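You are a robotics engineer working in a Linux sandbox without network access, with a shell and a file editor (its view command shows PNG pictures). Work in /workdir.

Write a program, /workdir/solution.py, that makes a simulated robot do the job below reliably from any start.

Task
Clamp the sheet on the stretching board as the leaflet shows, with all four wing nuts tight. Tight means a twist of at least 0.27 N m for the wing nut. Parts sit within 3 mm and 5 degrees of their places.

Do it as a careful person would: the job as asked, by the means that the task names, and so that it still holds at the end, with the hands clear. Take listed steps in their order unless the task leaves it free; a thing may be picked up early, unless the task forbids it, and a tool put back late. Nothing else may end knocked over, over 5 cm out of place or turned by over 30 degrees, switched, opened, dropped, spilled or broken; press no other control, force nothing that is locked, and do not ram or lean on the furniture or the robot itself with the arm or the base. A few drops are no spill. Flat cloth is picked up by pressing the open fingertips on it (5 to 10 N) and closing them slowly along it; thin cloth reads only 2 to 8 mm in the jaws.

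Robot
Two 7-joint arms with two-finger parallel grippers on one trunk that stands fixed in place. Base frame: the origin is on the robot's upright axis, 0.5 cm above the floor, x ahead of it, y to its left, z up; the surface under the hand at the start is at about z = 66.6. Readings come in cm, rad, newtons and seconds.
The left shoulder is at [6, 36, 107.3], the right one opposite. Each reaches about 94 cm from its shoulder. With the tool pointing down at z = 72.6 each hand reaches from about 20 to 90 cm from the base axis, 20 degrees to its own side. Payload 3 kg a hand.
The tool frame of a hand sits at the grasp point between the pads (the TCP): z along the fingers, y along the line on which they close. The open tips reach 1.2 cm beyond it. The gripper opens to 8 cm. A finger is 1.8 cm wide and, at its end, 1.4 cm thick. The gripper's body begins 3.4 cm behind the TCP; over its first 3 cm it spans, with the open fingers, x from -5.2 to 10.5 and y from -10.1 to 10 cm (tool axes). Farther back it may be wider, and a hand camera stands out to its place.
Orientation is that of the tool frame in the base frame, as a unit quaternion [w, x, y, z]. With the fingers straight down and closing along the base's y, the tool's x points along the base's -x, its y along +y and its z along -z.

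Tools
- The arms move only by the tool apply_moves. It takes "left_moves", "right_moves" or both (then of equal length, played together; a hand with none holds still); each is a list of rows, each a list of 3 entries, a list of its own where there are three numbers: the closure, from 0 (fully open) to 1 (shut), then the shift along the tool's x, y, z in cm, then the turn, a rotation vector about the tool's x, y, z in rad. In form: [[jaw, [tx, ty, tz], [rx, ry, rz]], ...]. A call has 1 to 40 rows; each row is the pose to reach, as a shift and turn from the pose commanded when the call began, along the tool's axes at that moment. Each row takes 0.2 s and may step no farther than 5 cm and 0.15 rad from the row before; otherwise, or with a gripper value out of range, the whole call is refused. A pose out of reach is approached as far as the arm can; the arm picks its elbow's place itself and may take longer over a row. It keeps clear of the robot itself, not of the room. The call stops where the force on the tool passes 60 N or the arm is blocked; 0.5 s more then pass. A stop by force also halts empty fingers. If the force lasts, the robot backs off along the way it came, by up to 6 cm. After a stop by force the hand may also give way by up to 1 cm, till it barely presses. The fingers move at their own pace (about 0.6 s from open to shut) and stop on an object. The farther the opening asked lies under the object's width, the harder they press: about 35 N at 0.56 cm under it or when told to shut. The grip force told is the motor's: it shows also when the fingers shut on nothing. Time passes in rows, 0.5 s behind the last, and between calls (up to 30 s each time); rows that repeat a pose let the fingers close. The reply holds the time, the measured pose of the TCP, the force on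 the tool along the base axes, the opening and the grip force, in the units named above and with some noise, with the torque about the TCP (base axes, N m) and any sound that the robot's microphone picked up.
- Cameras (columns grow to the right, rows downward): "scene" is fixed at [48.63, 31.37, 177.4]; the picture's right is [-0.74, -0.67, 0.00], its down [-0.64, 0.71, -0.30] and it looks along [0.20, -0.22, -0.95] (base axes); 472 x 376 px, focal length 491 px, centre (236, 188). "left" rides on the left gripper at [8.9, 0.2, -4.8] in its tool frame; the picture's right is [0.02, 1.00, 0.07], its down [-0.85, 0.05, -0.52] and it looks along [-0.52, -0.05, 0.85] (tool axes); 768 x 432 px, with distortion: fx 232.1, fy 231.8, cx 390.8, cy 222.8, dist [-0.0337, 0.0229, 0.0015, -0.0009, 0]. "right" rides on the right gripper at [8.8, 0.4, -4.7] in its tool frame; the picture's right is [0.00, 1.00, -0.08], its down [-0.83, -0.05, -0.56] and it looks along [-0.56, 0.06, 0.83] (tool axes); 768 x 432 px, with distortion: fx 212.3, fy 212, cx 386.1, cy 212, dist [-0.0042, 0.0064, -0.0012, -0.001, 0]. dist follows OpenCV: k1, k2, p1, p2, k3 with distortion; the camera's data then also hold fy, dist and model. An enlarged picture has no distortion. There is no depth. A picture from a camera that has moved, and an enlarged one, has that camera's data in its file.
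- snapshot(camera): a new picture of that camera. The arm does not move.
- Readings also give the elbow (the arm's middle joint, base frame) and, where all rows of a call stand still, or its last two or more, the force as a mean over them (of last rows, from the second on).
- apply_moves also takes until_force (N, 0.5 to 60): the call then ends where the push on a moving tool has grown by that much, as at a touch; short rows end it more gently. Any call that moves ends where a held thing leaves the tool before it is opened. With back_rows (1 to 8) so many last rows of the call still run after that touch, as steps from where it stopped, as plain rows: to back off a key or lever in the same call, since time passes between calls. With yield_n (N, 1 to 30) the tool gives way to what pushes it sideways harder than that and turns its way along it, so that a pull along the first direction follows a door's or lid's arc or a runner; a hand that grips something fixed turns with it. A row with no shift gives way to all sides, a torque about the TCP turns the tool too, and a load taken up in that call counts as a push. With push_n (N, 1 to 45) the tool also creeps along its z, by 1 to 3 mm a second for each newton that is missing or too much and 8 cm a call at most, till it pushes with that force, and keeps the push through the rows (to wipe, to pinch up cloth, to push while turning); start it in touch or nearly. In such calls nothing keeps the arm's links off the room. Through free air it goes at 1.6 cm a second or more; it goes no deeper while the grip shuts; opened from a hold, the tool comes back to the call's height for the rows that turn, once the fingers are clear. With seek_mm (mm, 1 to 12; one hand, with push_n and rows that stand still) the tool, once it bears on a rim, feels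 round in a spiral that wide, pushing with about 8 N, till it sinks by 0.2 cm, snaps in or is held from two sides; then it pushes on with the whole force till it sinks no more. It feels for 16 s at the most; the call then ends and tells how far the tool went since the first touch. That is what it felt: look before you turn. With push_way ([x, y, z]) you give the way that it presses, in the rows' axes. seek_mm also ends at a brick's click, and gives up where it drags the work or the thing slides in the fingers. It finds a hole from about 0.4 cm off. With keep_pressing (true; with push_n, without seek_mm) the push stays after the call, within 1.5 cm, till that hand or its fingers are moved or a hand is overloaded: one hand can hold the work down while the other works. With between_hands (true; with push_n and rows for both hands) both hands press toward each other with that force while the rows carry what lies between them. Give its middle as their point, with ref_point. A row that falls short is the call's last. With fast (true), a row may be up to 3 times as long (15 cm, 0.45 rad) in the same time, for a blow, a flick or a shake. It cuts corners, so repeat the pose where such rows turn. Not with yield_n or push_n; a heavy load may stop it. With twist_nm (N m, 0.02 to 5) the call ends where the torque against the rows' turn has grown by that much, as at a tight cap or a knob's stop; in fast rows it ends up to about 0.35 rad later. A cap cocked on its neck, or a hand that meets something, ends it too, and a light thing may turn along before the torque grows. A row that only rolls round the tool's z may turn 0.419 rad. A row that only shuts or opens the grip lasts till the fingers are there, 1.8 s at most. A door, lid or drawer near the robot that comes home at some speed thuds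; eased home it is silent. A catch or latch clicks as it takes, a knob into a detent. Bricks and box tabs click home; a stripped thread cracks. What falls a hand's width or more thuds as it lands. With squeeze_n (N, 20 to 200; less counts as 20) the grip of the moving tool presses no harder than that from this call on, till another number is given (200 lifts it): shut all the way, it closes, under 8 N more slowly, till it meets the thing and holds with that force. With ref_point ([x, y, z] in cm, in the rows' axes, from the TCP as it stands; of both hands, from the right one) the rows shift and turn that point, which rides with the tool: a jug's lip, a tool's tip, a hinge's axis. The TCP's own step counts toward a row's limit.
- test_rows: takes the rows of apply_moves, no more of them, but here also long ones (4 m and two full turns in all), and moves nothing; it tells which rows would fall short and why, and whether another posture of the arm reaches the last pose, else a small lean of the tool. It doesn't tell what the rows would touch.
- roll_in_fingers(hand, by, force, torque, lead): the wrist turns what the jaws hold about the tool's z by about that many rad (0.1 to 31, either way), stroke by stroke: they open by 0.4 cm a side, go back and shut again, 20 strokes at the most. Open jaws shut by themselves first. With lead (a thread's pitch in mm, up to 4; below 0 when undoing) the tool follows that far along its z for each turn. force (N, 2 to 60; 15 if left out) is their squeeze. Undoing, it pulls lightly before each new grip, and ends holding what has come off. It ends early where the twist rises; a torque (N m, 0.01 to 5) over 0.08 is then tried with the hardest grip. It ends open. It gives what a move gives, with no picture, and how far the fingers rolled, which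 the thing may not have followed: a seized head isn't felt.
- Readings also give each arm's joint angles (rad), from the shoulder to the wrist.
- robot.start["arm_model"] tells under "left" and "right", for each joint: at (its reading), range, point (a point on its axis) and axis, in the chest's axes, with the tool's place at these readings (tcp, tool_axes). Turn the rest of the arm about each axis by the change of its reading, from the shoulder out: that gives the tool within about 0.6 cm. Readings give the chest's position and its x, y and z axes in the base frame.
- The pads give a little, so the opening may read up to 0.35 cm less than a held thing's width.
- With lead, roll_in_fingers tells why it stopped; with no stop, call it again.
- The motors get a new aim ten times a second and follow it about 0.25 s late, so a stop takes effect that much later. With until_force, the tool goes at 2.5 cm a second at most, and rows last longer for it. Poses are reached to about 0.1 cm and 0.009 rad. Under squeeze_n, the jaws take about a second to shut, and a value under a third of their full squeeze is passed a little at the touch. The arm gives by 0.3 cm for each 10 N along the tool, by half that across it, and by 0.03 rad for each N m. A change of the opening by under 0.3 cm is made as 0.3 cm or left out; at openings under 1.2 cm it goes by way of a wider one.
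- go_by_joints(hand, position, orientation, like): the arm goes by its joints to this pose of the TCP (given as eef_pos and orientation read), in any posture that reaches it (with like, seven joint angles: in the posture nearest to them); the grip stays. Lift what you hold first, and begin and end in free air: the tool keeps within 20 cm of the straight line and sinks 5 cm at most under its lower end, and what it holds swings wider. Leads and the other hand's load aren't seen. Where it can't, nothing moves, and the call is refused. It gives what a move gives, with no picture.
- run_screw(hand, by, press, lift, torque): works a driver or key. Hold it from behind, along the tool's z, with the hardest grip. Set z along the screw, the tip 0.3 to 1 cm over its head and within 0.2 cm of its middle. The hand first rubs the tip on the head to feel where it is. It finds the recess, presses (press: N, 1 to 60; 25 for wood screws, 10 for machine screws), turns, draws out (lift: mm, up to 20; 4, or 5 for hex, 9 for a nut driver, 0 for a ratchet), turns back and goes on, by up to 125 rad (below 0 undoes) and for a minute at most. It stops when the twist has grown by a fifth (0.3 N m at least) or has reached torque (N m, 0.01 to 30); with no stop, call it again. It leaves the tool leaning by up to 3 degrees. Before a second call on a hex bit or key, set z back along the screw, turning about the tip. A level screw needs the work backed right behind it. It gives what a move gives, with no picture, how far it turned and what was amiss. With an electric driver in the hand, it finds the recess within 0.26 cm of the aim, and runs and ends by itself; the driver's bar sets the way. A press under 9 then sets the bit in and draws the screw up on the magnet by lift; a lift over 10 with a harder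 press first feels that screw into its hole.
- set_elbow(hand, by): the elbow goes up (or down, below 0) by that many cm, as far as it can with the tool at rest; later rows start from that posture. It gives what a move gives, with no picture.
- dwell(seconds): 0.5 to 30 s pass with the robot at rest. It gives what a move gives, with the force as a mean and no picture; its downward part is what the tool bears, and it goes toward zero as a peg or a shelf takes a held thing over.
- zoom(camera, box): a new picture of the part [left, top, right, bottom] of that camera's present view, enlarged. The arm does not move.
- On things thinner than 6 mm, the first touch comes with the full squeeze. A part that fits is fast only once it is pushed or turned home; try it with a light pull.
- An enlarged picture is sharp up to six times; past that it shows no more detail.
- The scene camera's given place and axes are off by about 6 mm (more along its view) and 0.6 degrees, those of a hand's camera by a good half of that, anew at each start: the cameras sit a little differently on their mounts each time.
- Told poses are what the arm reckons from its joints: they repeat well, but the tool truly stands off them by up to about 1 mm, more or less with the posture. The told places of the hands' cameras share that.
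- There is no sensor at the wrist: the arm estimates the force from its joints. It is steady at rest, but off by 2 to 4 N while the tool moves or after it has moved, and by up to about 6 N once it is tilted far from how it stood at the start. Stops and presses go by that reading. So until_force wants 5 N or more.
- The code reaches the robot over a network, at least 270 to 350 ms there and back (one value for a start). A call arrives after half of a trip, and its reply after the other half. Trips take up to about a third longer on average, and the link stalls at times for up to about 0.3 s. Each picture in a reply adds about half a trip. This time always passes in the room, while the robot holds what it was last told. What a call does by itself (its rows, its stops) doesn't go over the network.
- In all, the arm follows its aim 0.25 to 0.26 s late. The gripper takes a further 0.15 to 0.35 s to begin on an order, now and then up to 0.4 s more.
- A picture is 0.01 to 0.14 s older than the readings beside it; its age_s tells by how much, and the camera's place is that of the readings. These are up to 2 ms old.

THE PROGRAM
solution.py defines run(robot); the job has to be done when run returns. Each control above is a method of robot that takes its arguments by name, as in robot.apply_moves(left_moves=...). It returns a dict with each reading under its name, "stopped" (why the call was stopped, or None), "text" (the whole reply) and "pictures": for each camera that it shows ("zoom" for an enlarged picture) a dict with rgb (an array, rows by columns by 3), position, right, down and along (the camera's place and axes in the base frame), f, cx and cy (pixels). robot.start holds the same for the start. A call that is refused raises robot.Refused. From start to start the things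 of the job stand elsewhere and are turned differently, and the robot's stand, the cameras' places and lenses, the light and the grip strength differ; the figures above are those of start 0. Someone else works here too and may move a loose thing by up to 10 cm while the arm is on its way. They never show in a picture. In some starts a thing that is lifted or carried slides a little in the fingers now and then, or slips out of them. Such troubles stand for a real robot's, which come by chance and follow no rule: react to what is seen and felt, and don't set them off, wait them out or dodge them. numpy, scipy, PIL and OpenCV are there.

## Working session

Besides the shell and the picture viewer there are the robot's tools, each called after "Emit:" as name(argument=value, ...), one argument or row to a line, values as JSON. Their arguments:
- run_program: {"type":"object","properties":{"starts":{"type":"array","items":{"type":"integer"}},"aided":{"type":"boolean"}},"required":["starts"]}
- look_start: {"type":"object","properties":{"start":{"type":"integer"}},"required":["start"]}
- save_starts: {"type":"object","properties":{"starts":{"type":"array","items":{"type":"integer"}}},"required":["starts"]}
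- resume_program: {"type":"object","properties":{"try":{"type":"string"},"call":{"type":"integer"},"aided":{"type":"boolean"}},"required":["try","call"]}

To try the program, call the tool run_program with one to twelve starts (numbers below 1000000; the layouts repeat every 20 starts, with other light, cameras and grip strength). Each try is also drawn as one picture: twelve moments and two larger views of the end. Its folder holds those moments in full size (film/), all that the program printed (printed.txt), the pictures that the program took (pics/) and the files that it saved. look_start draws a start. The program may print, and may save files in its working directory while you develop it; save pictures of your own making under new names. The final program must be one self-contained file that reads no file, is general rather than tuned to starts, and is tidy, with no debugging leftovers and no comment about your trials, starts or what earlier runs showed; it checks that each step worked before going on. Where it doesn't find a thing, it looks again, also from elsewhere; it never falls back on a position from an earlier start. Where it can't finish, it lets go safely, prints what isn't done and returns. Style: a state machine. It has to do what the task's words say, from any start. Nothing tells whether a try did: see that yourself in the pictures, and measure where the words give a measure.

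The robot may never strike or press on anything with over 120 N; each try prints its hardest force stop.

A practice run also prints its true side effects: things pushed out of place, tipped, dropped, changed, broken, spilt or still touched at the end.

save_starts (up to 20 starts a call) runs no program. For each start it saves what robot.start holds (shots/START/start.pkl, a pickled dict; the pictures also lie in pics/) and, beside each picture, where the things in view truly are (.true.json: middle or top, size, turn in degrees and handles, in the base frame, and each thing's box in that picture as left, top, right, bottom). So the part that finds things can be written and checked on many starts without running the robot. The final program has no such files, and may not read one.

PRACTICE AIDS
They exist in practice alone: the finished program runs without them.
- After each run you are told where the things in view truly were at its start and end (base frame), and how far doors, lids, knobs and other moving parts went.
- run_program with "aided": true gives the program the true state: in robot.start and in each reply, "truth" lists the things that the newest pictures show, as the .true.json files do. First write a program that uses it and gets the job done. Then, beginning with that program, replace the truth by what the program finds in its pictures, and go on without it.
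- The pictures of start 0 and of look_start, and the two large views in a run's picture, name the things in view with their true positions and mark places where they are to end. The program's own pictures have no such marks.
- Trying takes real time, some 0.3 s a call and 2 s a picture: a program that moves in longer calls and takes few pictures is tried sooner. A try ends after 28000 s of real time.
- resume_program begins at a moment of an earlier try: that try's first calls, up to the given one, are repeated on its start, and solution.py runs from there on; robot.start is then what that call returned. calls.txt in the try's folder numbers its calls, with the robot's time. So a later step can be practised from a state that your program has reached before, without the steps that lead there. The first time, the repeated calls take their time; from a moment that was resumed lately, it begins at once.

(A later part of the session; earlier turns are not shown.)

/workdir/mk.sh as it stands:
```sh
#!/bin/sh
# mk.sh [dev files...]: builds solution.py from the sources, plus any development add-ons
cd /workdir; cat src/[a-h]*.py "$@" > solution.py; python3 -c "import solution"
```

```bash
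cd /workdir && cat src/h_job.py | head -300
```

```text
# ------------------------------------------------------------------ the job

TIGHT = 0.38  # N m, measured at rest: the 0.27 N m asked for, and a margin
STOP_TWIST = 0.75  # N m; while the wrist turns, the arm reckons up to some 0.3 N m more than there is
HOLD_FORCE = 20.0  # N
MAX_TROUBLES = 30


class Job:
    """The state machine: each state is a method that returns the next state, or None at the end."""

    def __init__(self, robot):
        self.rig = Rig(robot)
        self.site = self.mover = self.planner = None
        self.first_views = []
        self.surveys = 0
        self.board_home = None  # where the board is to go back to, while it is drawn nearer
        self.stud_heights = []
        self.pressed = False  # whether the bar that was taken last has been pressed down since
        self.hand = "right"  # the hand at work
        self.part = self.grasp = self.held = None  # the part in question, how to take it, and how it sits in the hand
        self.seat = self.stud = self.tops = None  # where it goes, and the measured tops of the studs there

    def run(self):
        state, troubles = self.find_board, 0
        for _ in range(400):
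            if state is None or troubles > MAX_TROUBLES:
                break
            try:
                state = state()
            except Trouble as trouble:
                print(f"{state.__name__}: {trouble}")
                state, troubles = self.recover, troubles + 1
        self.finish()

    # ---- getting to know the workplace

    def find_board(self):
        rig, sightings = self.rig, []
        heights = {hand: rig.pose(hand)[0][2] + 4 for hand in HANDS}
        outlooks = [(None, None)] + [(x, y) for y in (20, 36) for x in (42, 56)]
        for x, y in outlooks:
            for camera in HANDS + ("scene",):
                if x is not None and camera in HANDS:
                    rig.move(camera, np.array([x, 5 + y * SIDE[camera], heights[camera]]), tool_axes(0, -0.25), hold=2, opening=0)
                view = rig.picture(camera)
                self.first_views.append(view)
                sheet = spot_sheet(view)
                if sheet is not None:
                    sightings.append((view, sheet))
            sheet = locate_sheet(sightings)
            if sheet is not None:
                self.site = Site(sheet)
                self.site.trays, self.site.screens = find_surroundings(self.first_views, self.site)
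                self.mover = Mover(rig, self.site)
                self.planner = Planner(self.mover)
                return self.calibrate
        return None

    def calibrate(self):
        """Find how the hand cameras truly sit, from the sheet's rim and the hand's own pads."""
        rig, site = self.rig, self.site
        views, pads = {hand: [] for hand in HANDS}, {}
        for hand in HANDS:
            for yaw, pitch, roll, distance in ((0, -0.2, 0, 22), (1, 0.14, 0, 25), (0, 0.26, 0, 28), (-1, 0.14, 0, 25),
                                               (0, 0.2, 0.35 * SIDE[hand], 21)):
                axes = tool_axes(site.ahead / 2 - 0.2 * SIDE[hand] + yaw, pitch, roll)
                views[hand].append(self.mover.look_at_sheet(hand, axes, distance))
            sheet, fixes, support = fit_mounts(views, pads, site.sheet, rig.fix, (2.0, 1.0, 0.6, 0.3))
            if np.median(support[hand]) < 0.8 or abs(np.log(sheet[4] / sheet[5] * SHEET[1] / SHEET[0])) > 0.04:
                raise Trouble("the sheet's rim doesn't show clearly")
            site.sheet = sheet
            rig.fix.update(fixes)
            axes = tool_axes(-0.3 * SIDE[hand])
            self.mover.travel(hand, within_reach(hand, site.middle + 4.8 * UP + 7 * axes[:, 0], axes), axes, opening=0, hold=3)
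            place, axes = rig.pose(hand)
            view = rig.picture(hand, place + box([-1, 1], [-1.5, 1.5], [-1, 1.5]) @ axes.T)
            view.free[:] = 1
            pads[hand] = (view, *rig.tool_in(hand, view))
            site.sheet, fixes, _ = fit_mounts(views, pads, site.sheet, rig.fix, (0.5, 0.25, 0.1))
            rig.fix.update(fixes)
        site.kit = Kit(site.wide(), site.wide())
        self.measure_studs(hand, [max(range(4), key=lambda i: reach_left(hand, site.stud(i)))])
        return self.survey

    def measure_studs(self, hand, studs, yaw=None):
        site = self.site
        self.tops = [self.mover.measure_stud(hand, index, yaw) for index in studs]
        self.stud_heights += [top[2] - site.sheet[2] for top in self.tops]
        site.kit = Kit(site.wide(), site.kit.high * np.median(self.stud_heights) / site.kit.studs[2])

    def survey(self):
        """Look over the whole table, each time from slightly different places."""
        site = self.site
        shift = heading(2.4 * self.surveys) * min(self.surveys, 2) * 2.5
        self.surveys += 1
        hands = sorted(HANDS, key=lambda hand: hand in self.mover.parked)
        views = [view for hand in hands for view in self.mover.survey_views(hand, shift)]
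        if self.seat is None or self.seat in site.seated:
            self.mover.track_board(hands[1])
            self.seat = at_seat = None
        else:
            at_seat = self.mover.see_seat(hands[1], self.seat)
        site.trays, screens = find_surroundings(views, site)
        site.screens.update(screens)
        site.room = room_in_front(views, site)
        for view in views:
            view.mask_out(site.leaflet_face())
        site.loose = find_bars(views, site)
        if at_seat is not None:
            site.loose = [bar for bar in site.loose if not overlap_bars(bar, at_seat)]
        one_missing = self.seat is not None and sum(bar.kind == self.seat[0] for bar in site.bars()) < 2
        astray = at_seat is not None and not site.is_threaded(at_seat, self.seat)
        if one_missing and at_seat is not None:
            site.loose.append(at_seat)
        site.loose += [nut for nut in find_nuts(views, site)
                       if all(norm(flat(nut.place - site.stud(i))) > 1.8 for i in site.capped)]
        if one_missing and not astray and not self.pressed:
            site.replace(at_seat, None)
            return self.press_bar
        return self.choose

    def choose(self):
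        """Pick the next piece of work, in the leaflet's order."""
        site = self.site
        if self.board_home is None and self.shortfall(0.0) > 0:
            return self.draw_board
        seats = [seat for seat in SEATS if seat not in site.seated]
        if seats:
            return self.plan_bar([seat for seat in seats if seat[0] == seats[0][0]])
        if site.capped - site.tight:
            self.stud = min(site.capped - site.tight)
            return self.return_to_nut
        if self.board_home is not None and self.shortfall(-norm(flat(self.board_home - site.middle))) <= 0:
            return self.return_board
        if len(site.tight) == 4:
            return None
        self.stud = min(set(range(4)) - site.tight, key=lambda i: reach_left(nearer_hand(site.stud(i)), site.stud(i)))
        if not site.nuts():
            raise Trouble("no loose wing nut is in sight")
        self.part = min(site.nuts(), key=lambda nut: norm(nut.place - site.stud(self.stud)) + norm(nut.place - site.middle)
                        + 25 * len(self.planner.failures_near(nut.place)))
        return self.plan_nut

    # ---- a board that stands too far away

    def shortfall(self, drawn):
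        """By how much the arms miss the farthest unfinished stud once the board is drawn that much nearer."""
        tops = [self.site.stud(i) - heading(self.site.ahead) * drawn for i in set(range(4)) - self.site.tight]
        return max([0.5 - reach_left(nearer_hand(top), top) for top in tops], default=0.0)

    def draw_board(self):
        site = self.site
        way = next((d for d in np.arange(2.0, 20.0, 0.5) if self.shortfall(d) < -1.5), 20.0)
        way = min(way, site.room - 5.0)
        if way < 1.0:
            raise Trouble("the far studs are out of reach, with no room to draw the board nearer")
        home = site.middle.copy()
        self.slide_board(-heading(site.ahead) * way)
        self.board_home = home - heading(site.ahead) * min(way, 2.0)
        return self.survey

    def return_board(self):
        if norm(self.board_home - self.site.middle) > 1.5:
            self.slide_board(flat(self.board_home - self.site.middle))
        self.board_home = None
        return self.survey if len(self.site.tight) < 4 else None

    def slide_board(self, shift):
        """Slide the board along the table, each hand holding one of its near studs."""
        rig, site, mover = self.rig, self.site, self.mover
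        mover.track_board(self.hand)
        goal = site.middle + shift
        near = sorted((site.stud(i) for i in range(4)), key=lambda top: top @ heading(site.ahead))[:2]
        grips = dict(zip(HANDS, sorted(near, key=lambda top: -top[1])))
        for hand in sorted(HANDS, key=lambda hand: hand in mover.parked):
            axes = tool_axes(site.ahead - SIDE[hand] * np.pi / 2)
            mover.fly(hand, grips[hand] + UP * (TIP + 1.5), axes, opening=2.5)
        for hand, top in grips.items():
            low = top[2] + TIP - 0.7 * site.kit.high
            if rig.touch_down(hand, low, force=10, expected=low + 0.25) > low + 0.25:
                raise Trouble("something is in the way beside a stud")
        rig.play({hand: [(1.0, STILL, STILL)] * 2 for hand in HANDS}, squeeze_n=200)
        count = int(norm(shift) / 0.6) + 1
        stopped = rig.play({hand: [(1.0, rig.pose(hand)[1].T @ shift * (i + 1) / count, STILL) for i in range(count)]
                            for hand in HANDS})
        rig.play({hand: [(closure(2.5), -UP * rise, STILL) for rise in (0, 0, 2, 4, 6)] for hand in HANDS})
        site.sheet[:2] += np.mean([rig.pose(hand)[0] - top for hand, top in grips.items()], axis=0)[:2]
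        mover.track_board(self.hand)
        if norm(site.middle - goal) > 1.5:
            raise Trouble(f"the board didn't come along ({stopped})")

    # ---- taking and putting down

    def take(self, squeeze):
        """Carry out self.grasp on self.part, after a last look at it."""
        rig, site, grasp = self.rig, self.site, self.grasp
        hand = self.hand = grasp.hand
        self.mover.travel(hand, grasp.place + 4 * UP, grasp.axes, opening=grasp.opening, hold=2)
        view = rig.picture(hand, corners(site.kit.block(self.part)._replace(half=site.kit.size[self.part.kind] / 2 + 0.8)))
        seen, support = fit_part([view], site.kit, self.part, [0.1, 0.1, 0.1, 0.01, 0.01, 0.01], (0.3, 0.15))
        if (support[0] < 0.4 or norm(seen.place - self.part.place) > 0.5) and len(self.planner.failures_near(grasp.place)) < 2:
            self.planner.failed.append(grasp)
            raise Trouble(f"the {self.part.kind} part is no longer where it was seen")
        rig.go(hand, grasp.place + 2 * UP, grasp.axes, step=1.0)
        lowest, highest = grasp.place[2] - (0.25 if self.part.axes[2, 2] < 0.5 else 0.0), grasp.place[2] + 0.35
        if rig.touch_down(hand, lowest, force=7, step=0.15, expected=highest) > highest:
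            self.planner.failed.append(grasp)
            raise Trouble("a finger came down on something")
        if rig.set_jaws(hand, 0.0, squeeze_n=squeeze) < 0.2:
            self.planner.failed.append(grasp)
            raise Trouble("the jaws closed on nothing")
        self.held = relative(self.part, *rig.pose(hand))
        site.replace(self.part, None)
        rig.go(hand, grasp.place + 3 * UP, step=1.0)

    def let_go(self, nudge=None):
        """Open the jaws and rise; before rising, one finger may push the part a little in the direction `nudge`."""
        rig, width = self.rig, self.rig.width(self.hand)
        rig.set_jaws(self.hand, width + 1.3)
        self.held = None
        if nudge is not None:
            place = rig.pose(self.hand)[0]
            rig.move(self.hand, place + nudge * ((rig.width(self.hand) - width) / 2 + 0.05), step=0.2)
            rig.move(self.hand, place)
        rig.rise(self.hand, 4.0)

    def put_down(self):
        """Rest the held part on the board, to be taken afresh from there."""
        rig, hand = self.rig, self.hand
        next_hand = self.planner.hand_for(self.stud) if self.held.kind == "nut" else hand
        place, axes = self.planner.put_down(hand, self.held, next_hand)
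        self.mover.travel(hand, place + 4 * UP, axes, held=self.held)
        rig.go(hand, place + 1.2 * UP, axes, step=1.0)
        rig.touch_down(hand, place[2] - 0.1, step=0.15)
        part = absolute(self.held, *rig.pose(hand))
        self.let_go()
        self.site.replace(None, part)
        return self.choose if part.kind == "nut" else self.survey

    # ---- the bars

    def plan_bar(self, seats):
        site, planner = self.site, self.planner
        pairs = [(bar, seat) for bar in site.loose for seat in seats if bar.kind == seat[0]]
        if not pairs:
            raise Trouble(f"no loose {seats[0][0]} bar is in sight")
        pairs.sort(key=lambda pair: norm(pair[0].place - site.bar_in(pair[1]).place)
                   + 10 * len(planner.failures_near(pair[0].place, 9.0)))
        for (self.part, self.seat), second in itertools.product(pairs, (False, True)):
            hand = OTHER[nearer_hand(self.part.place)] if second else nearer_hand(self.part.place)
            seating = planner.seating(self.seat, hand)
            if seating and (not second or norm(self.part.place - site.middle) < 15):
                self.grasp = planner.bar_grasp(self.part, hand, seating[1])
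                if self.grasp:
                    self.stud = seating[0]
                    return self.fetch_bar
        self.part = pairs[0][0]
        length = site.kit.size[self.part.kind][0]
        from_ends = length * np.array([0.5, 0.35, 0.65, 0.25, 0.75, 0.17, 0.83])
        self.grasp = planner.bar_grasp(self.part, nearer_hand(self.part.place), from_ends, (0.0, -0.2, -0.36, 0.3, 0.55, 0.75))
        return self.relay_bar if self.grasp else self.part_bars

    def relay_bar(self):
        """Bring a bar that can't be seated in one go to the middle of the board."""
        self.take(200)
        return self.put_down

    def part_bars(self):
        """Push the bar away from its neighbour with the edge of the shut fingertips, to make room for a finger."""
        rig, kit, bar = self.rig, self.site.kit, self.part
        hand = self.hand = nearer_hand(bar.place)
        others = [part for part in self.site.loose if part.kind != "nut" and part is not bar]
        other = min(others, key=lambda part: norm(part.place - bar.place), default=None)
        if other is None or abs((bar.place - other.place) @ other.axes[:, 1]) > kit.bar_width + 3:
            self.planner.give_up_on(bar)
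            raise Trouble(f"there is no way to take hold of a {bar.kind} bar")
        away = unit(flat(bar.axes[:, 1])) * np.sign((bar.place - other.place) @ bar.axes[:, 1])
        gap = abs((bar.place - other.place) @ other.axes[:, 1]) - kit.bar_width
        axes = tool_axes(bearing(away), 0.6)
        if not can_reach(hand, bar.place, axes):
            axes = tool_axes(bearing(-away), 0.6)
        edge = bar.place - away * (kit.bar_width + gap) / 2 + UP * kit.bar_height
        place = pressing_on(edge, axes)
        self.mover.travel(hand, place + 1.5 * UP, axes, opening=0.0)
        rig.touch_down(hand, place[2] - 0.6)
        rig.move(hand, rig.pose(hand)[0] + away * (3.0 - gap), step=0.3, until_force=15)
        rig.rise(hand, 4.0)
        return self.survey

    def fetch_bar(self):
        site, hand = self.site, self.grasp.hand
        self.mover.track_board(hand)
        self.measure_studs(hand, self.stud, bearing(site.stud(self.stud[1]) - site.stud(self.stud[0])))
        self.pressed = False
        self.take(200)
        if abs(self.rig.width(hand) - site.kit.bar_width) > 0.5:
            raise Trouble("the bar sits askew in the jaws")
```

```bash
cd /workdir && cat src/h_job.py | tail -n +301; cat dev/tail.py; cat dev/res.sh
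```

```text
        if self.held.axes[0, 0] > 0:
            self.held = end_for_end(self.held)
        return self.seat_bar

    def see_held_bar(self, spread, slides=(0.0,)):
        """Measure how the bar sits in the jaws; gives where it is."""
        rig, hand = self.rig, self.hand
        place, axes = rig.pose(hand)
        view = rig.picture(hand, place + box([0, 10], [-2, 2], [0, 1]) @ axes.T)
        tool = rig.tool_in(hand, view)
        guesses = [absolute(self.held._replace(place=self.held.place + [slide, 0, 0]), *tool) for slide in slides]
        fits = [fit_part([view], self.site.kit, guess, spread, (0.4, 0.15, 0.06, 0.03), pivot=tool[0]) for guess in guesses]
        bar, support = max(fits, key=lambda fit: fit[1][0] - 0.03 * norm(fit[0].place - guesses[0].place))
        if support[0] < 0.4:
            raise Trouble("the bar doesn't show in the jaws")
        self.held = relative(bar, *tool)
        return bar

    def seat_bar(self):
        """Lower the bar over both studs; an end that lands on its stud is tried again a little to the side."""
        rig, site, kit, hand = self.rig, self.site, self.site.kit, self.hand
        near, far = self.tops
        lap = kit.bar_height / 2 if self.held.kind == "long" else 0.0
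        top = (near[2] + far[2]) / 2
        along = unit(flat(far - near))
        across = np.cross(UP, along)
        both = iter([(0, 0), (0.15, 0), (-0.15, 0), (0, 0.15), (0, -0.15), (0.3, 0), (-0.3, 0), (0.15, 0.15), (-0.15, -0.15)])
        single = iter([0.14, -0.28, 0.42, -0.56, 0.7, -0.84])
        common, sideways, measure = (0, 0), np.zeros(2), True
        while True:
            ends = [at_height(end, top - lap) + along * common[0] + across * (common[1] + s) for end, s in zip(self.tops, sideways)]
            middle, axes = np.mean(ends, axis=0), turn(UP * bearing(ends[1] - ends[0]))
            if measure:
                over_sheet = middle + 1.8 * UP + 2.5 * along + 5 * unit(flat(site.middle - middle))
                place, tool = tool_for(self.held, over_sheet + UP * lap, axes)
                self.mover.travel(hand, within_reach(hand, place, tool), tool, held=self.held, hold=2)
                self.see_held_bar([0.5, 0.1, 0.2, 0.01, 0.05, 0.02], (0.0, -0.7, 0.7, -1.4, 1.4))
                rig.go(hand, *tool_for(self.held, middle + (1.0 + lap) * UP, axes))
            place, tool = tool_for(self.held, middle, axes)
            rig.go(hand, place + 0.4 * UP, tool, within=0.05, hold=1, step=0.5)
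            rig.touch_down(hand, place[2] - 0.6, force=8, step=0.08)
            bar = self.see_held_bar([0.03, 0.01, 0.05, 0.003, 0.05, 0.002])
            sunk = np.array([end[2] - (bar.place + bar.axes[:, 0] * ((end - middle) @ along))[2] > 0.3 for end in ends])
            if sunk.all():
                break
            rig.go(hand, rig.pose(hand)[0] + (1.6 + lap) * UP, step=0.4)
            change = next(single if sunk.any() else both, None)
            if change is None:
                raise Trouble("the bar's holes don't find the studs")
            measure = change == (0, 0)
            if sunk.any():
                sideways[~sunk] += change
            else:
                common = change
        self.lower_bar(at_height(place, place[2] - (top - lap - site.sheet[2])), tool)
        self.let_go(nudge=self.outward())
        return self.check_bar

    def outward(self):
        return unit(flat(self.site.bar_in(self.seat).place - self.site.middle))

    def lower_bar(self, rest, tool):
        """Slide the bar down its studs, keeping it outward so that the shoulders of the laps pass one another."""
        rig, hand = self.rig, self.hand
        for force, out, twist in ((8, 0.1, 0.0), (8, 0.25, 0.012), (10, 0.25, -0.012), (16, 0.1, 0.0)):
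            rig.move(hand, at_height(rest + self.outward() * out, rig.height(hand) + 0.1), turn(UP * twist) @ tool)
            if rig.touch_down(hand, rest[2] - 0.15, force=force, step=0.12) < rest[2] + 0.2:
                break

    def check_bar(self):
        if not self.site.is_threaded(self.mover.see_seat(self.hand, self.seat), self.seat):
            raise Trouble("the bar isn't on its studs")
        return self.press_bar

    def press_bar(self):
        """Press both ends of a bar that may hang on its studs, and feel whether they are down."""
        rig, site = self.rig, self.site
        a, b = (site.stud(i) for i in self.seat[1:])
        rest, rises, self.pressed = site.bar_top + TIP, [], True
        for share in (0.14, 0.86) * 3:
            place = at_height(a + share * (b - a), rest)
            hand = self.hand = self.hand if can_reach(self.hand, place, FINGERS_DOWN) else OTHER[self.hand]
            easy = bearing(place - shoulder(hand))
            self.mover.travel(hand, place + 2.2 * UP, tool_axes(easy + wrap(bearing(b - a) - easy, np.pi)), opening=0.0)
            if rig.touch_down(hand, rest - 0.8, force=10, step=0.15) > rest + 0.25:
                shift = self.outward() + unit(flat((a + b) / 2 - place))
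                rig.press(hand, 14.0, [0.08 * step * shift for step in (0, 0, 1, 2, 3, 4, 5, 5)])
            rises.append(rig.height(hand) - rest)
            rig.go(hand, place + 2.5 * UP)
            if len(rises) > 1 and np.abs(rises[-2:]).max() < 0.25:
                site.seated.add(self.seat)
                return self.choose
            if rises[-1] < -0.5:
                break
        raise Trouble("the bar doesn't lie in its place")

    # ---- the wing nuts

    def plan_nut(self):
        """Take the nut: to its stud if it stands upright for the right hand, else to be stood up on the sheet."""
        site, wanted = self.site, self.planner.hand_for(self.stud)
        point = at_height(site.kit.middle(self.part), site.level(self.part.place) + 0.7)
        nut = self.mover.measure_nut(wanted if norm(point - site.middle) < 9 else nearer_hand(point), point)
        site.replace(self.part, nut)
        if nut is None:
            self.planner.give_up_on(self.part)
            if norm(flat(point - site.middle)) < 12:
                raise Trouble("the wing nut has gone from the board")
            return self.choose
        under = [i for i in range(4) if site.is_on_stud(nut, i)]
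        if under:
            site.replace(nut, None)
            site.capped.update(under)
            return self.choose
        self.part, self.grasp = nut, self.planner.nut_grasp(nut, wanted)
        if self.grasp is None:
            return self.drag_nut
        held = relative(nut, self.grasp.place, self.grasp.axes)
        ready = is_upright(nut) and held.axes[2, 2] < -0.99 and abs(held.axes[1, 0]) > 0.9 and self.grasp.hand == wanted
        if ready:
            self.mover.track_board(wanted)
            self.measure_studs(wanted, [self.stud])
        self.take(200 if ready else 25)
        return self.start_nut if ready else self.put_down

    def drag_nut(self):
        """Slide a nut that can't be gripped where it lies under the shut fingertips."""
        rig, nut = self.rig, self.part
        hand = self.hand = nearer_hand(nut.place)
        self.planner.give_up_on(nut)
        place, axes, shift = self.planner.nut_drag(nut, hand)
        self.mover.travel(hand, place + 2 * UP, axes, opening=0.0)
        rig.touch_down(hand, place[2] - 0.9, expected=place[2] + 0.5)
        rig.press(hand, 6.0, [shift * step / 12 for step in range(13)])
        rig.rise(hand, 4.0)
        self.site.replace(nut, nut._replace(place=nut.place + shift))
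        return self.choose

    def hold_board(self):
        """Press on a bar with the free hand, since the board would turn on the table before a nut is tight."""
        rig, hand = self.rig, OTHER[self.hand]
        place, axes = self.planner.hold_spot(hand, rig.pose(self.hand)[0])
        self.mover.fly(hand, place + 1.5 * UP, axes, opening=0.0)
        rig.touch_down(hand, place[2] - 0.6, force=8, expected=place[2] + 0.3)
        rig.press(hand, HOLD_FORCE, [STILL] * 4, keep_pressing=True)
        if abs(rig.height(hand) - place[2]) > 0.5:
            raise Trouble("the holding hand isn't on a bar")

    def start_nut(self):
        """Feel the nut onto the stud and give it its first half turn."""
        rig, kit, hand, top = self.rig, self.site.kit, self.hand, self.tops[0]
        axes = tool_axes(self.planner.stroke_start(hand, top))
        place = top - axes @ (self.held.place * [0.5, 0, 1])
        self.mover.travel(hand, place + 1.5 * UP, axes, held=self.held)
        self.hold_board()
        view = rig.picture(hand, top + box([-2.2, 2.2], [-2.2, 2.2], [1, 3.5]))
        expected = absolute(self.held, *rig.tool_in(hand, view))
        nut, support = fit_part([view], kit, expected, [0.2, 0.1, 0.05, 0.2, 0.02, 0.1], (0.3, 0.15, 0.06), strength=leaving_brass)
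        if abs(rig.width(hand) - kit.span) > 0.4 or support[0] < 0.5 or norm(nut.place - expected.place) > 0.35 or nut.axes[2, 2] < 0.985:
            return self.put_down
        rig.go(hand, place + 0.3 * UP, axes, step=0.5, within=0.1)
        if rig.touch_down(hand, place[2] - 0.95, force=7, step=0.08, expected=place[2] - 0.25) > place[2] - 0.25:
            rig.press(hand, 8.0, [STILL] * 4, seek_mm=3)
        if not 0.22 < place[2] - rig.height(hand) < 0.85:
            rig.rise(hand, 2.5, step=0.5)
            raise Trouble("the nut didn't go onto the stud")
        self.held = None
        self.site.capped.add(self.stud)
        rig.spin(hand, np.pi, 0.3, push_n=6, twist_nm=0.6)
        place, axes = rig.pose(hand)
        self.let_go()
        self.part = Part("nut", place, turn(UP * bearing(axes[:, 1])))
        return self.turn_nut

    def see_nut_on_stud(self):
        site = self.site
        nut = self.mover.measure_nut(self.hand, site.stud(self.stud) + 0.2 * UP)
        if nut is None or not site.is_on_stud(nut, self.stud):
            site.capped.discard(self.stud)
            raise Trouble("the nut doesn't sit on its stud")
        return nut

    def return_to_nut(self):
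        """Take up the work on a nut that is on its stud, but not tight."""
        hand = self.hand = self.planner.hand_for(self.stud)
        self.part = self.see_nut_on_stud()
        place = at_height(self.part.place, self.site.bar_top + TIP + 4)
        self.mover.travel(hand, place, tool_axes(self.planner.stroke_start(hand, place)))
        self.hold_board()
        return self.turn_nut

    def turn_nut(self):
        """Turn the nut by its hub, half a turn at a time, till the twist rises."""
        rig, kit, hand = self.rig, self.site.kit, self.hand
        place, opening = at_height(self.part.place, self.site.bar_top + TIP + 0.35), kit.span + 1.1
        start = self.planner.stroke_start(hand, place)
        axes = tool_axes(start - (start - bearing(self.part.axes[:, 0])) % np.pi)
        rig.go(hand, place + 3.5 * UP, axes, opening=opening)
        rig.go(hand, place + 0.8 * UP, axes, step=1.0, within=0.1)
        if rig.touch_down(hand, place[2], force=8, expected=place[2] + 0.3) > place[2] + 0.3:
            raise Trouble("a finger came down on something beside the nut")
        for _ in range(32):
            if not 0.6 < rig.set_jaws(hand, 0.0, squeeze_n=200) / kit.wide < 1.9:
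                raise Trouble("the jaws aren't on the nut's hub")
            stopped = rig.spin(hand, max(rig.yaw(hand) - (start - np.pi), 0.3), 0.25, twist_nm=STOP_TWIST)
            if stopped and "torque" not in stopped:
                raise Trouble(stopped)
            if stopped and self.held_twist(opening) > TIGHT:
                rig.rise(hand, 4.0)
                return self.check_nut
            if rig.yaw(hand) < start - np.pi + 0.1:
                rig.play({hand: [(closure(opening), STILL, -UP * np.pi * max(i, 0) / 8) for i in range(-1, 9)]})
        raise Trouble("the nut turns without getting tight")

    def held_twist(self, opening):
        """The twist that the nut holds at rest: turn on a little, and see the reading fall as the jaws open."""
        rig, hand = self.rig, self.hand
        rig.play({hand: [(1.0, STILL, UP * angle) for angle in (0.1, 0.2, 0.25, 0.25, 0.25)]})
        loaded = rig.twist(hand)
        rig.set_jaws(hand, opening)
        return loaded - rig.twist(hand)

    def check_nut(self):
        if self.see_nut_on_stud().place[2] > self.site.bar_top + 0.3:
            raise Trouble("the nut is stuck above the bar")
        self.site.tight.add(self.stud)
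        return self.choose

    # ---- when something goes wrong, and at the end

    def recover(self):
        """Free the hands, then look at everything again."""
        rig = self.rig
        lost_bar = self.held is not None and self.held.kind != "nut" and rig.width(self.hand) < 0.2
        if self.held is not None and rig.width(self.hand) > 0.2:
            try:
                self.put_down()
            except Trouble:
                rig.touch_down(self.hand, self.site.table + TIP, force=8, step=0.4)
        self.held = None
        for hand in HANDS:
            if self.site is not None and rig.pose(hand)[0][2] < self.site.table + 10:
                rig.set_jaws(hand, max(rig.width(hand) + 1.0, 2.5) if rig.jaw[hand] == 1.0 else rig.width(hand))
                rig.move(hand, at_height(rig.pose(hand)[0], self.site.table + 11), step=1.5)
        return self.check_bar if lost_bar else self.survey if self.stud_heights else self.find_board

    def finish(self):
        if self.site is None:
            print("Not done: the stretching board wasn't found.")
            return
        for step in [self.recover] + [lambda hand=hand: self.mover.park(hand) for hand in HANDS]:
            try:
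                step()
            except Trouble as trouble:
                print(f"While taking the hands away: {trouble}")
        bars, nuts = 4 - len(self.site.seated), 4 - len(self.site.tight)
        if bars or nuts:
            print(f"Not done: {bars} bars are not in place and {nuts} wing nuts are not tight.")
        elif self.board_home is not None:
            print("The sheet is clamped, but the board is not back in its place.")
        else:
            print("Done: all four bars are in place and all four wing nuts are tight.")


def run(robot):
    Job(robot).run()


# ======== development logging (not part of the final program)
import pickle, time, traceback
np.set_printoptions(precision=2, suppress=True, linewidth=200)
_F = None; _J = None; _PICS = []; _ARM = []
def L(*a):
    print('%6.1f #%d' % (_J.rig.now['clock'], _J.rig.calls), *a, file=_F); _F.flush()
def _truth(P, names=('nut', 'bar')):
    T = [t for t in _J.rig.now.get('truth', []) if t['name'].endswith(names)]
    if not T: return ''
    t = min(T, key=lambda t: norm(np.array(t['centre']) - P)); return 'TRUE %s y%s t%s' % (t['centre'], t['yaw'], t['tilt'])
def _fmt(v):
    if isinstance(v, Part): return '%s%s x%s z%s' % (v.kind, v.place, v.axes[:, 0], v.axes[:, 2])
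    if isinstance(v, Grasp): return 'grasp %s %s yaw %.2f pitch %.2f open %.1f cost %.2f' % (v.hand, v.place, bearing(-v.axes[:, 0]), np.arcsin(v.axes[2, 0]), v.opening, v.cost)
    if isinstance(v, Block): return 'B%s' % v.middle
    if isinstance(v, dict): return str({k: _fmt(x) for k, x in v.items()})
    if isinstance(v, (list, tuple)): return '(' + ', '.join(_fmt(x) for x in v) + ')'
    if isinstance(v, np.ndarray) and v.shape == (3, 3): return 'yaw %.2f pitch %.2f' % (bearing(-v[:, 0]), np.arcsin(v[2, 0]))
    if isinstance(v, float): return '%.2f' % v
    return getattr(v, '__name__', str(v))
def _spy(owner, name, extra=None):
    f = owner[name] if isinstance(owner, dict) else getattr(owner, name)
    def g(*a, **k):
        try: r = f(*a, **k)
        except Trouble as e: L('  !!', name, e); raise
        L('  ' * (owner is not Job), name, '->', _fmt(r) if not isinstance(r, View) else '', extra(r, a) if extra else ''); return r
    g.__name__ = name
    owner.__setitem__(name, g) if isinstance(owner, dict) else setattr(owner, name, g)
_call = Rig.call; Rig.calls = 0
def _c(self, control, **k):
    self.calls += 1; r = _call(self, control, **k)
    for h in HANDS:
        if control == 'apply_moves' and h + '_moves' in k: _ARM.append((self.calls, h, *self.pose(h), r[h + '_joint angles'], r[h + '_elbow'], k[h + '_moves'], r['clock']))
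    if control == 'apply_moves' and (r['stopped'] or set(k) & {'until_force', 'twist_nm', 'push_n', 'squeeze_n'}):
        h = 'left' if 'left_moves' in k else 'right'
        L('     ', h[0], {a: b for a, b in k.items() if 'moves' not in a}, r[h + '_eef_pos'], 'yaw %.2f' % self.yaw(h), 'F', r[h + '_force'], 'Mz', r[h + '_moment'][2], 'w', r[h + '_gripper_width'], (r['stopped'] or '')[:80])
    if control in ('set_elbow', 'go_by_joints'): L('     ', control, r['stopped'], r[k['hand'] + '_joint angles'], r[k['hand'] + '_elbow'])
    if control == 'test_rows' and any('fall short' in a for a in r): L('     test', [str(b)[:150] for a, b in r.items() if 'fall short' in a])
    for line in r.get('text', '').split('\n'):
        if control == 'apply_moves' and not line.startswith(('left_', 'right_', 'chest', 'clock', 'stopped', 'left joints', 'right joints', 'head pan', 'stops so far', 'hardest')): L('     TEXT', line[:160])
    return r
Rig.call = _c
_pic = Rig.picture
def _p(self, camera, around=None):
    v = _pic(self, camera, around); d = dict(v.__dict__); del d['smooth']
    d['rgb'] = cv2.imencode('.jpg', d['rgb'], [cv2.IMWRITE_JPEG_QUALITY, 97, cv2.IMWRITE_JPEG_SAMPLING_FACTOR, cv2.IMWRITE_JPEG_SAMPLING_FACTOR_444])[1]; d['free'] = cv2.imencode('.png', d['free'])[1]
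    s = _J.site
    _PICS.append(dict(call=self.calls, by=[f.name for f in traceback.extract_stack()[:-1] if f.name not in ('g', 'run')][-4:], camera=camera, view=d, truth=self.now.get('truth'),
                      sheet=None if s is None else s.sheet.copy(), high=None if s is None else s.kit.high, seated=None if s is None else set(s.seated), held=None if _J.held is None else tuple(_J.held), pose=self.pose(camera) if camera in HANDS else None))
    return v
Rig.picture = _p
for n in 'find_board calibrate survey choose draw_board return_board put_down relay_bar part_bars fetch_bar seat_bar check_bar press_bar plan_nut drag_nut start_nut hold_board return_to_nut turn_nut check_nut recover'.split(): _spy(Job, n, lambda r, a: '')
_spy(Job, 'held_twist', lambda r, a: 'open Mz %.2f other %s' % (_J.rig.twist(_J.hand), _J.rig.now[OTHER[_J.hand] + '_force']))
_spy(Job, 'see_held_bar', lambda r, a: _truth(r.place, 'bar') + ' HELD ' + _fmt(_J.held))
_spy(Mover, 'measure_stud', lambda r, a: 'off %s kz %.3f' % (r - _J.site.stud(a[2]), _J.site.kit.high))
_spy(Mover, 'measure_nut', lambda r, a: _truth(a[2], 'nut'))
for n in 'bar_grasp nut_grasp nut_drag put_down hold_spot'.split(): _spy(Planner, n)
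for n in 'find_surroundings room_in_front bar_on_studs'.split(): _spy(globals(), n)
_spy(Rig, 'straighten', lambda r, a: '%s %s' % (_J.rig.now[a[1] + '_joint angles'], _J.rig.now[a[1] + '_elbow']))
_spy(globals(), 'fit_board', lambda r, a: _truth(0, 'board'))
_fp = fit_part
def fit_part(views, kit, part, *a, **k):
    r = _fp(views, kit, part, *a, **k); by = traceback.extract_stack()[-2].name
    if by in ('take', 'check_bar', 'start_nut'): L('   fit in', by, 'shift', r[0].place - part.place, 'turn', turn_vector(r[0].axes @ part.axes.T), 'sup', np.array(r[1]), _truth(part.place))
    return r
_td = Rig.touch_down
def _t(self, hand, lowest, *a, **k):
    r = _td(self, hand, lowest, *a, **k); L('     touch', traceback.extract_stack()[-2].name, '%.2f' % (r - lowest)); return r
Rig.touch_down = _t
_sv = Job.survey
def survey(self):
    r = _sv(self); L('   loose', [(p.kind, np.round(p.place, 1).tolist()) for p in self.site.loose], 'table %.2f' % self.site.table); return r
Job.survey = survey
MAX_TROUBLES = 8; _LIMIT = 2700; _STATES = {}; _RESUME = None
_ch = Job.choose
def choose(self):
    s, r = self.site, self.rig
    if r.now['clock'] - r.robot.start['clock'] > _LIMIT: print('DEV LIMIT'); return None
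    _STATES[r.calls] = pickle.dumps(dict(high=s.kit.high, screens={k: tuple(b) for k, b in s.screens.items()}, loose=[tuple(p) for p in s.loose], parked=self.mover.parked,
        site={k: v for k, v in vars(s).items() if k not in ('kit', 'screens', 'loose')}, rig={k: getattr(r, k) for k in ('fix', 'mounts', 'jaw', 'calls')},
        job={k: getattr(self, k) for k in ('surveys', 'board_home', 'stud_heights', 'hand')}))
    return _ch(self)
Job.choose = choose
def _restore():
    d = pickle.loads(_RESUME); J = _J; s = J.site = Site(d['site']['sheet']); vars(s).update(d['site']); s.kit = Kit(s.wide(), d['high'])
    s.screens = {k: Block(*b) for k, b in d['screens'].items()}; s.loose = [Part(*p) for p in d['loose']]; vars(J.rig).update(d['rig']); vars(J).update(d['job'])
    J.mover = Mover(J.rig, s); J.planner = Planner(J.mover); J.mover.parked = d['parked']
    for h in HANDS: J.rig.picture(h)
    return (lambda: experiment(J)) if 'experiment' in globals() else J.choose
def run(robot):
    global _F, _J
    if _RESUME: robot.start.update(robot.dwell(seconds=0.5))
    _F = open('log.txt', 'w'); _J = Job(robot)
    if _RESUME: _J.find_board = _restore
    try: _J.run()
    finally: pickle.dump(_PICS, open('views.pkl', 'wb')); pickle.dump(_ARM, open('arm.pkl', 'wb')); pickle.dump(_STATES, open('states.pkl', 'wb'))
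#!/bin/sh
# res.sh RUN CALL [experiment.py]: builds a solution.py that resumes at a saved state
cd /workdir; python3 -c "
import pickle,sys
S=pickle.load(open('runs/$1/states.pkl','rb'))
if $2 not in S: sys.exit(str(list(S)))
print('_RESUME =',repr(S[$2]))" > tmp/state.py && ./mk.sh dev/tail.py tmp/state.py $3
```

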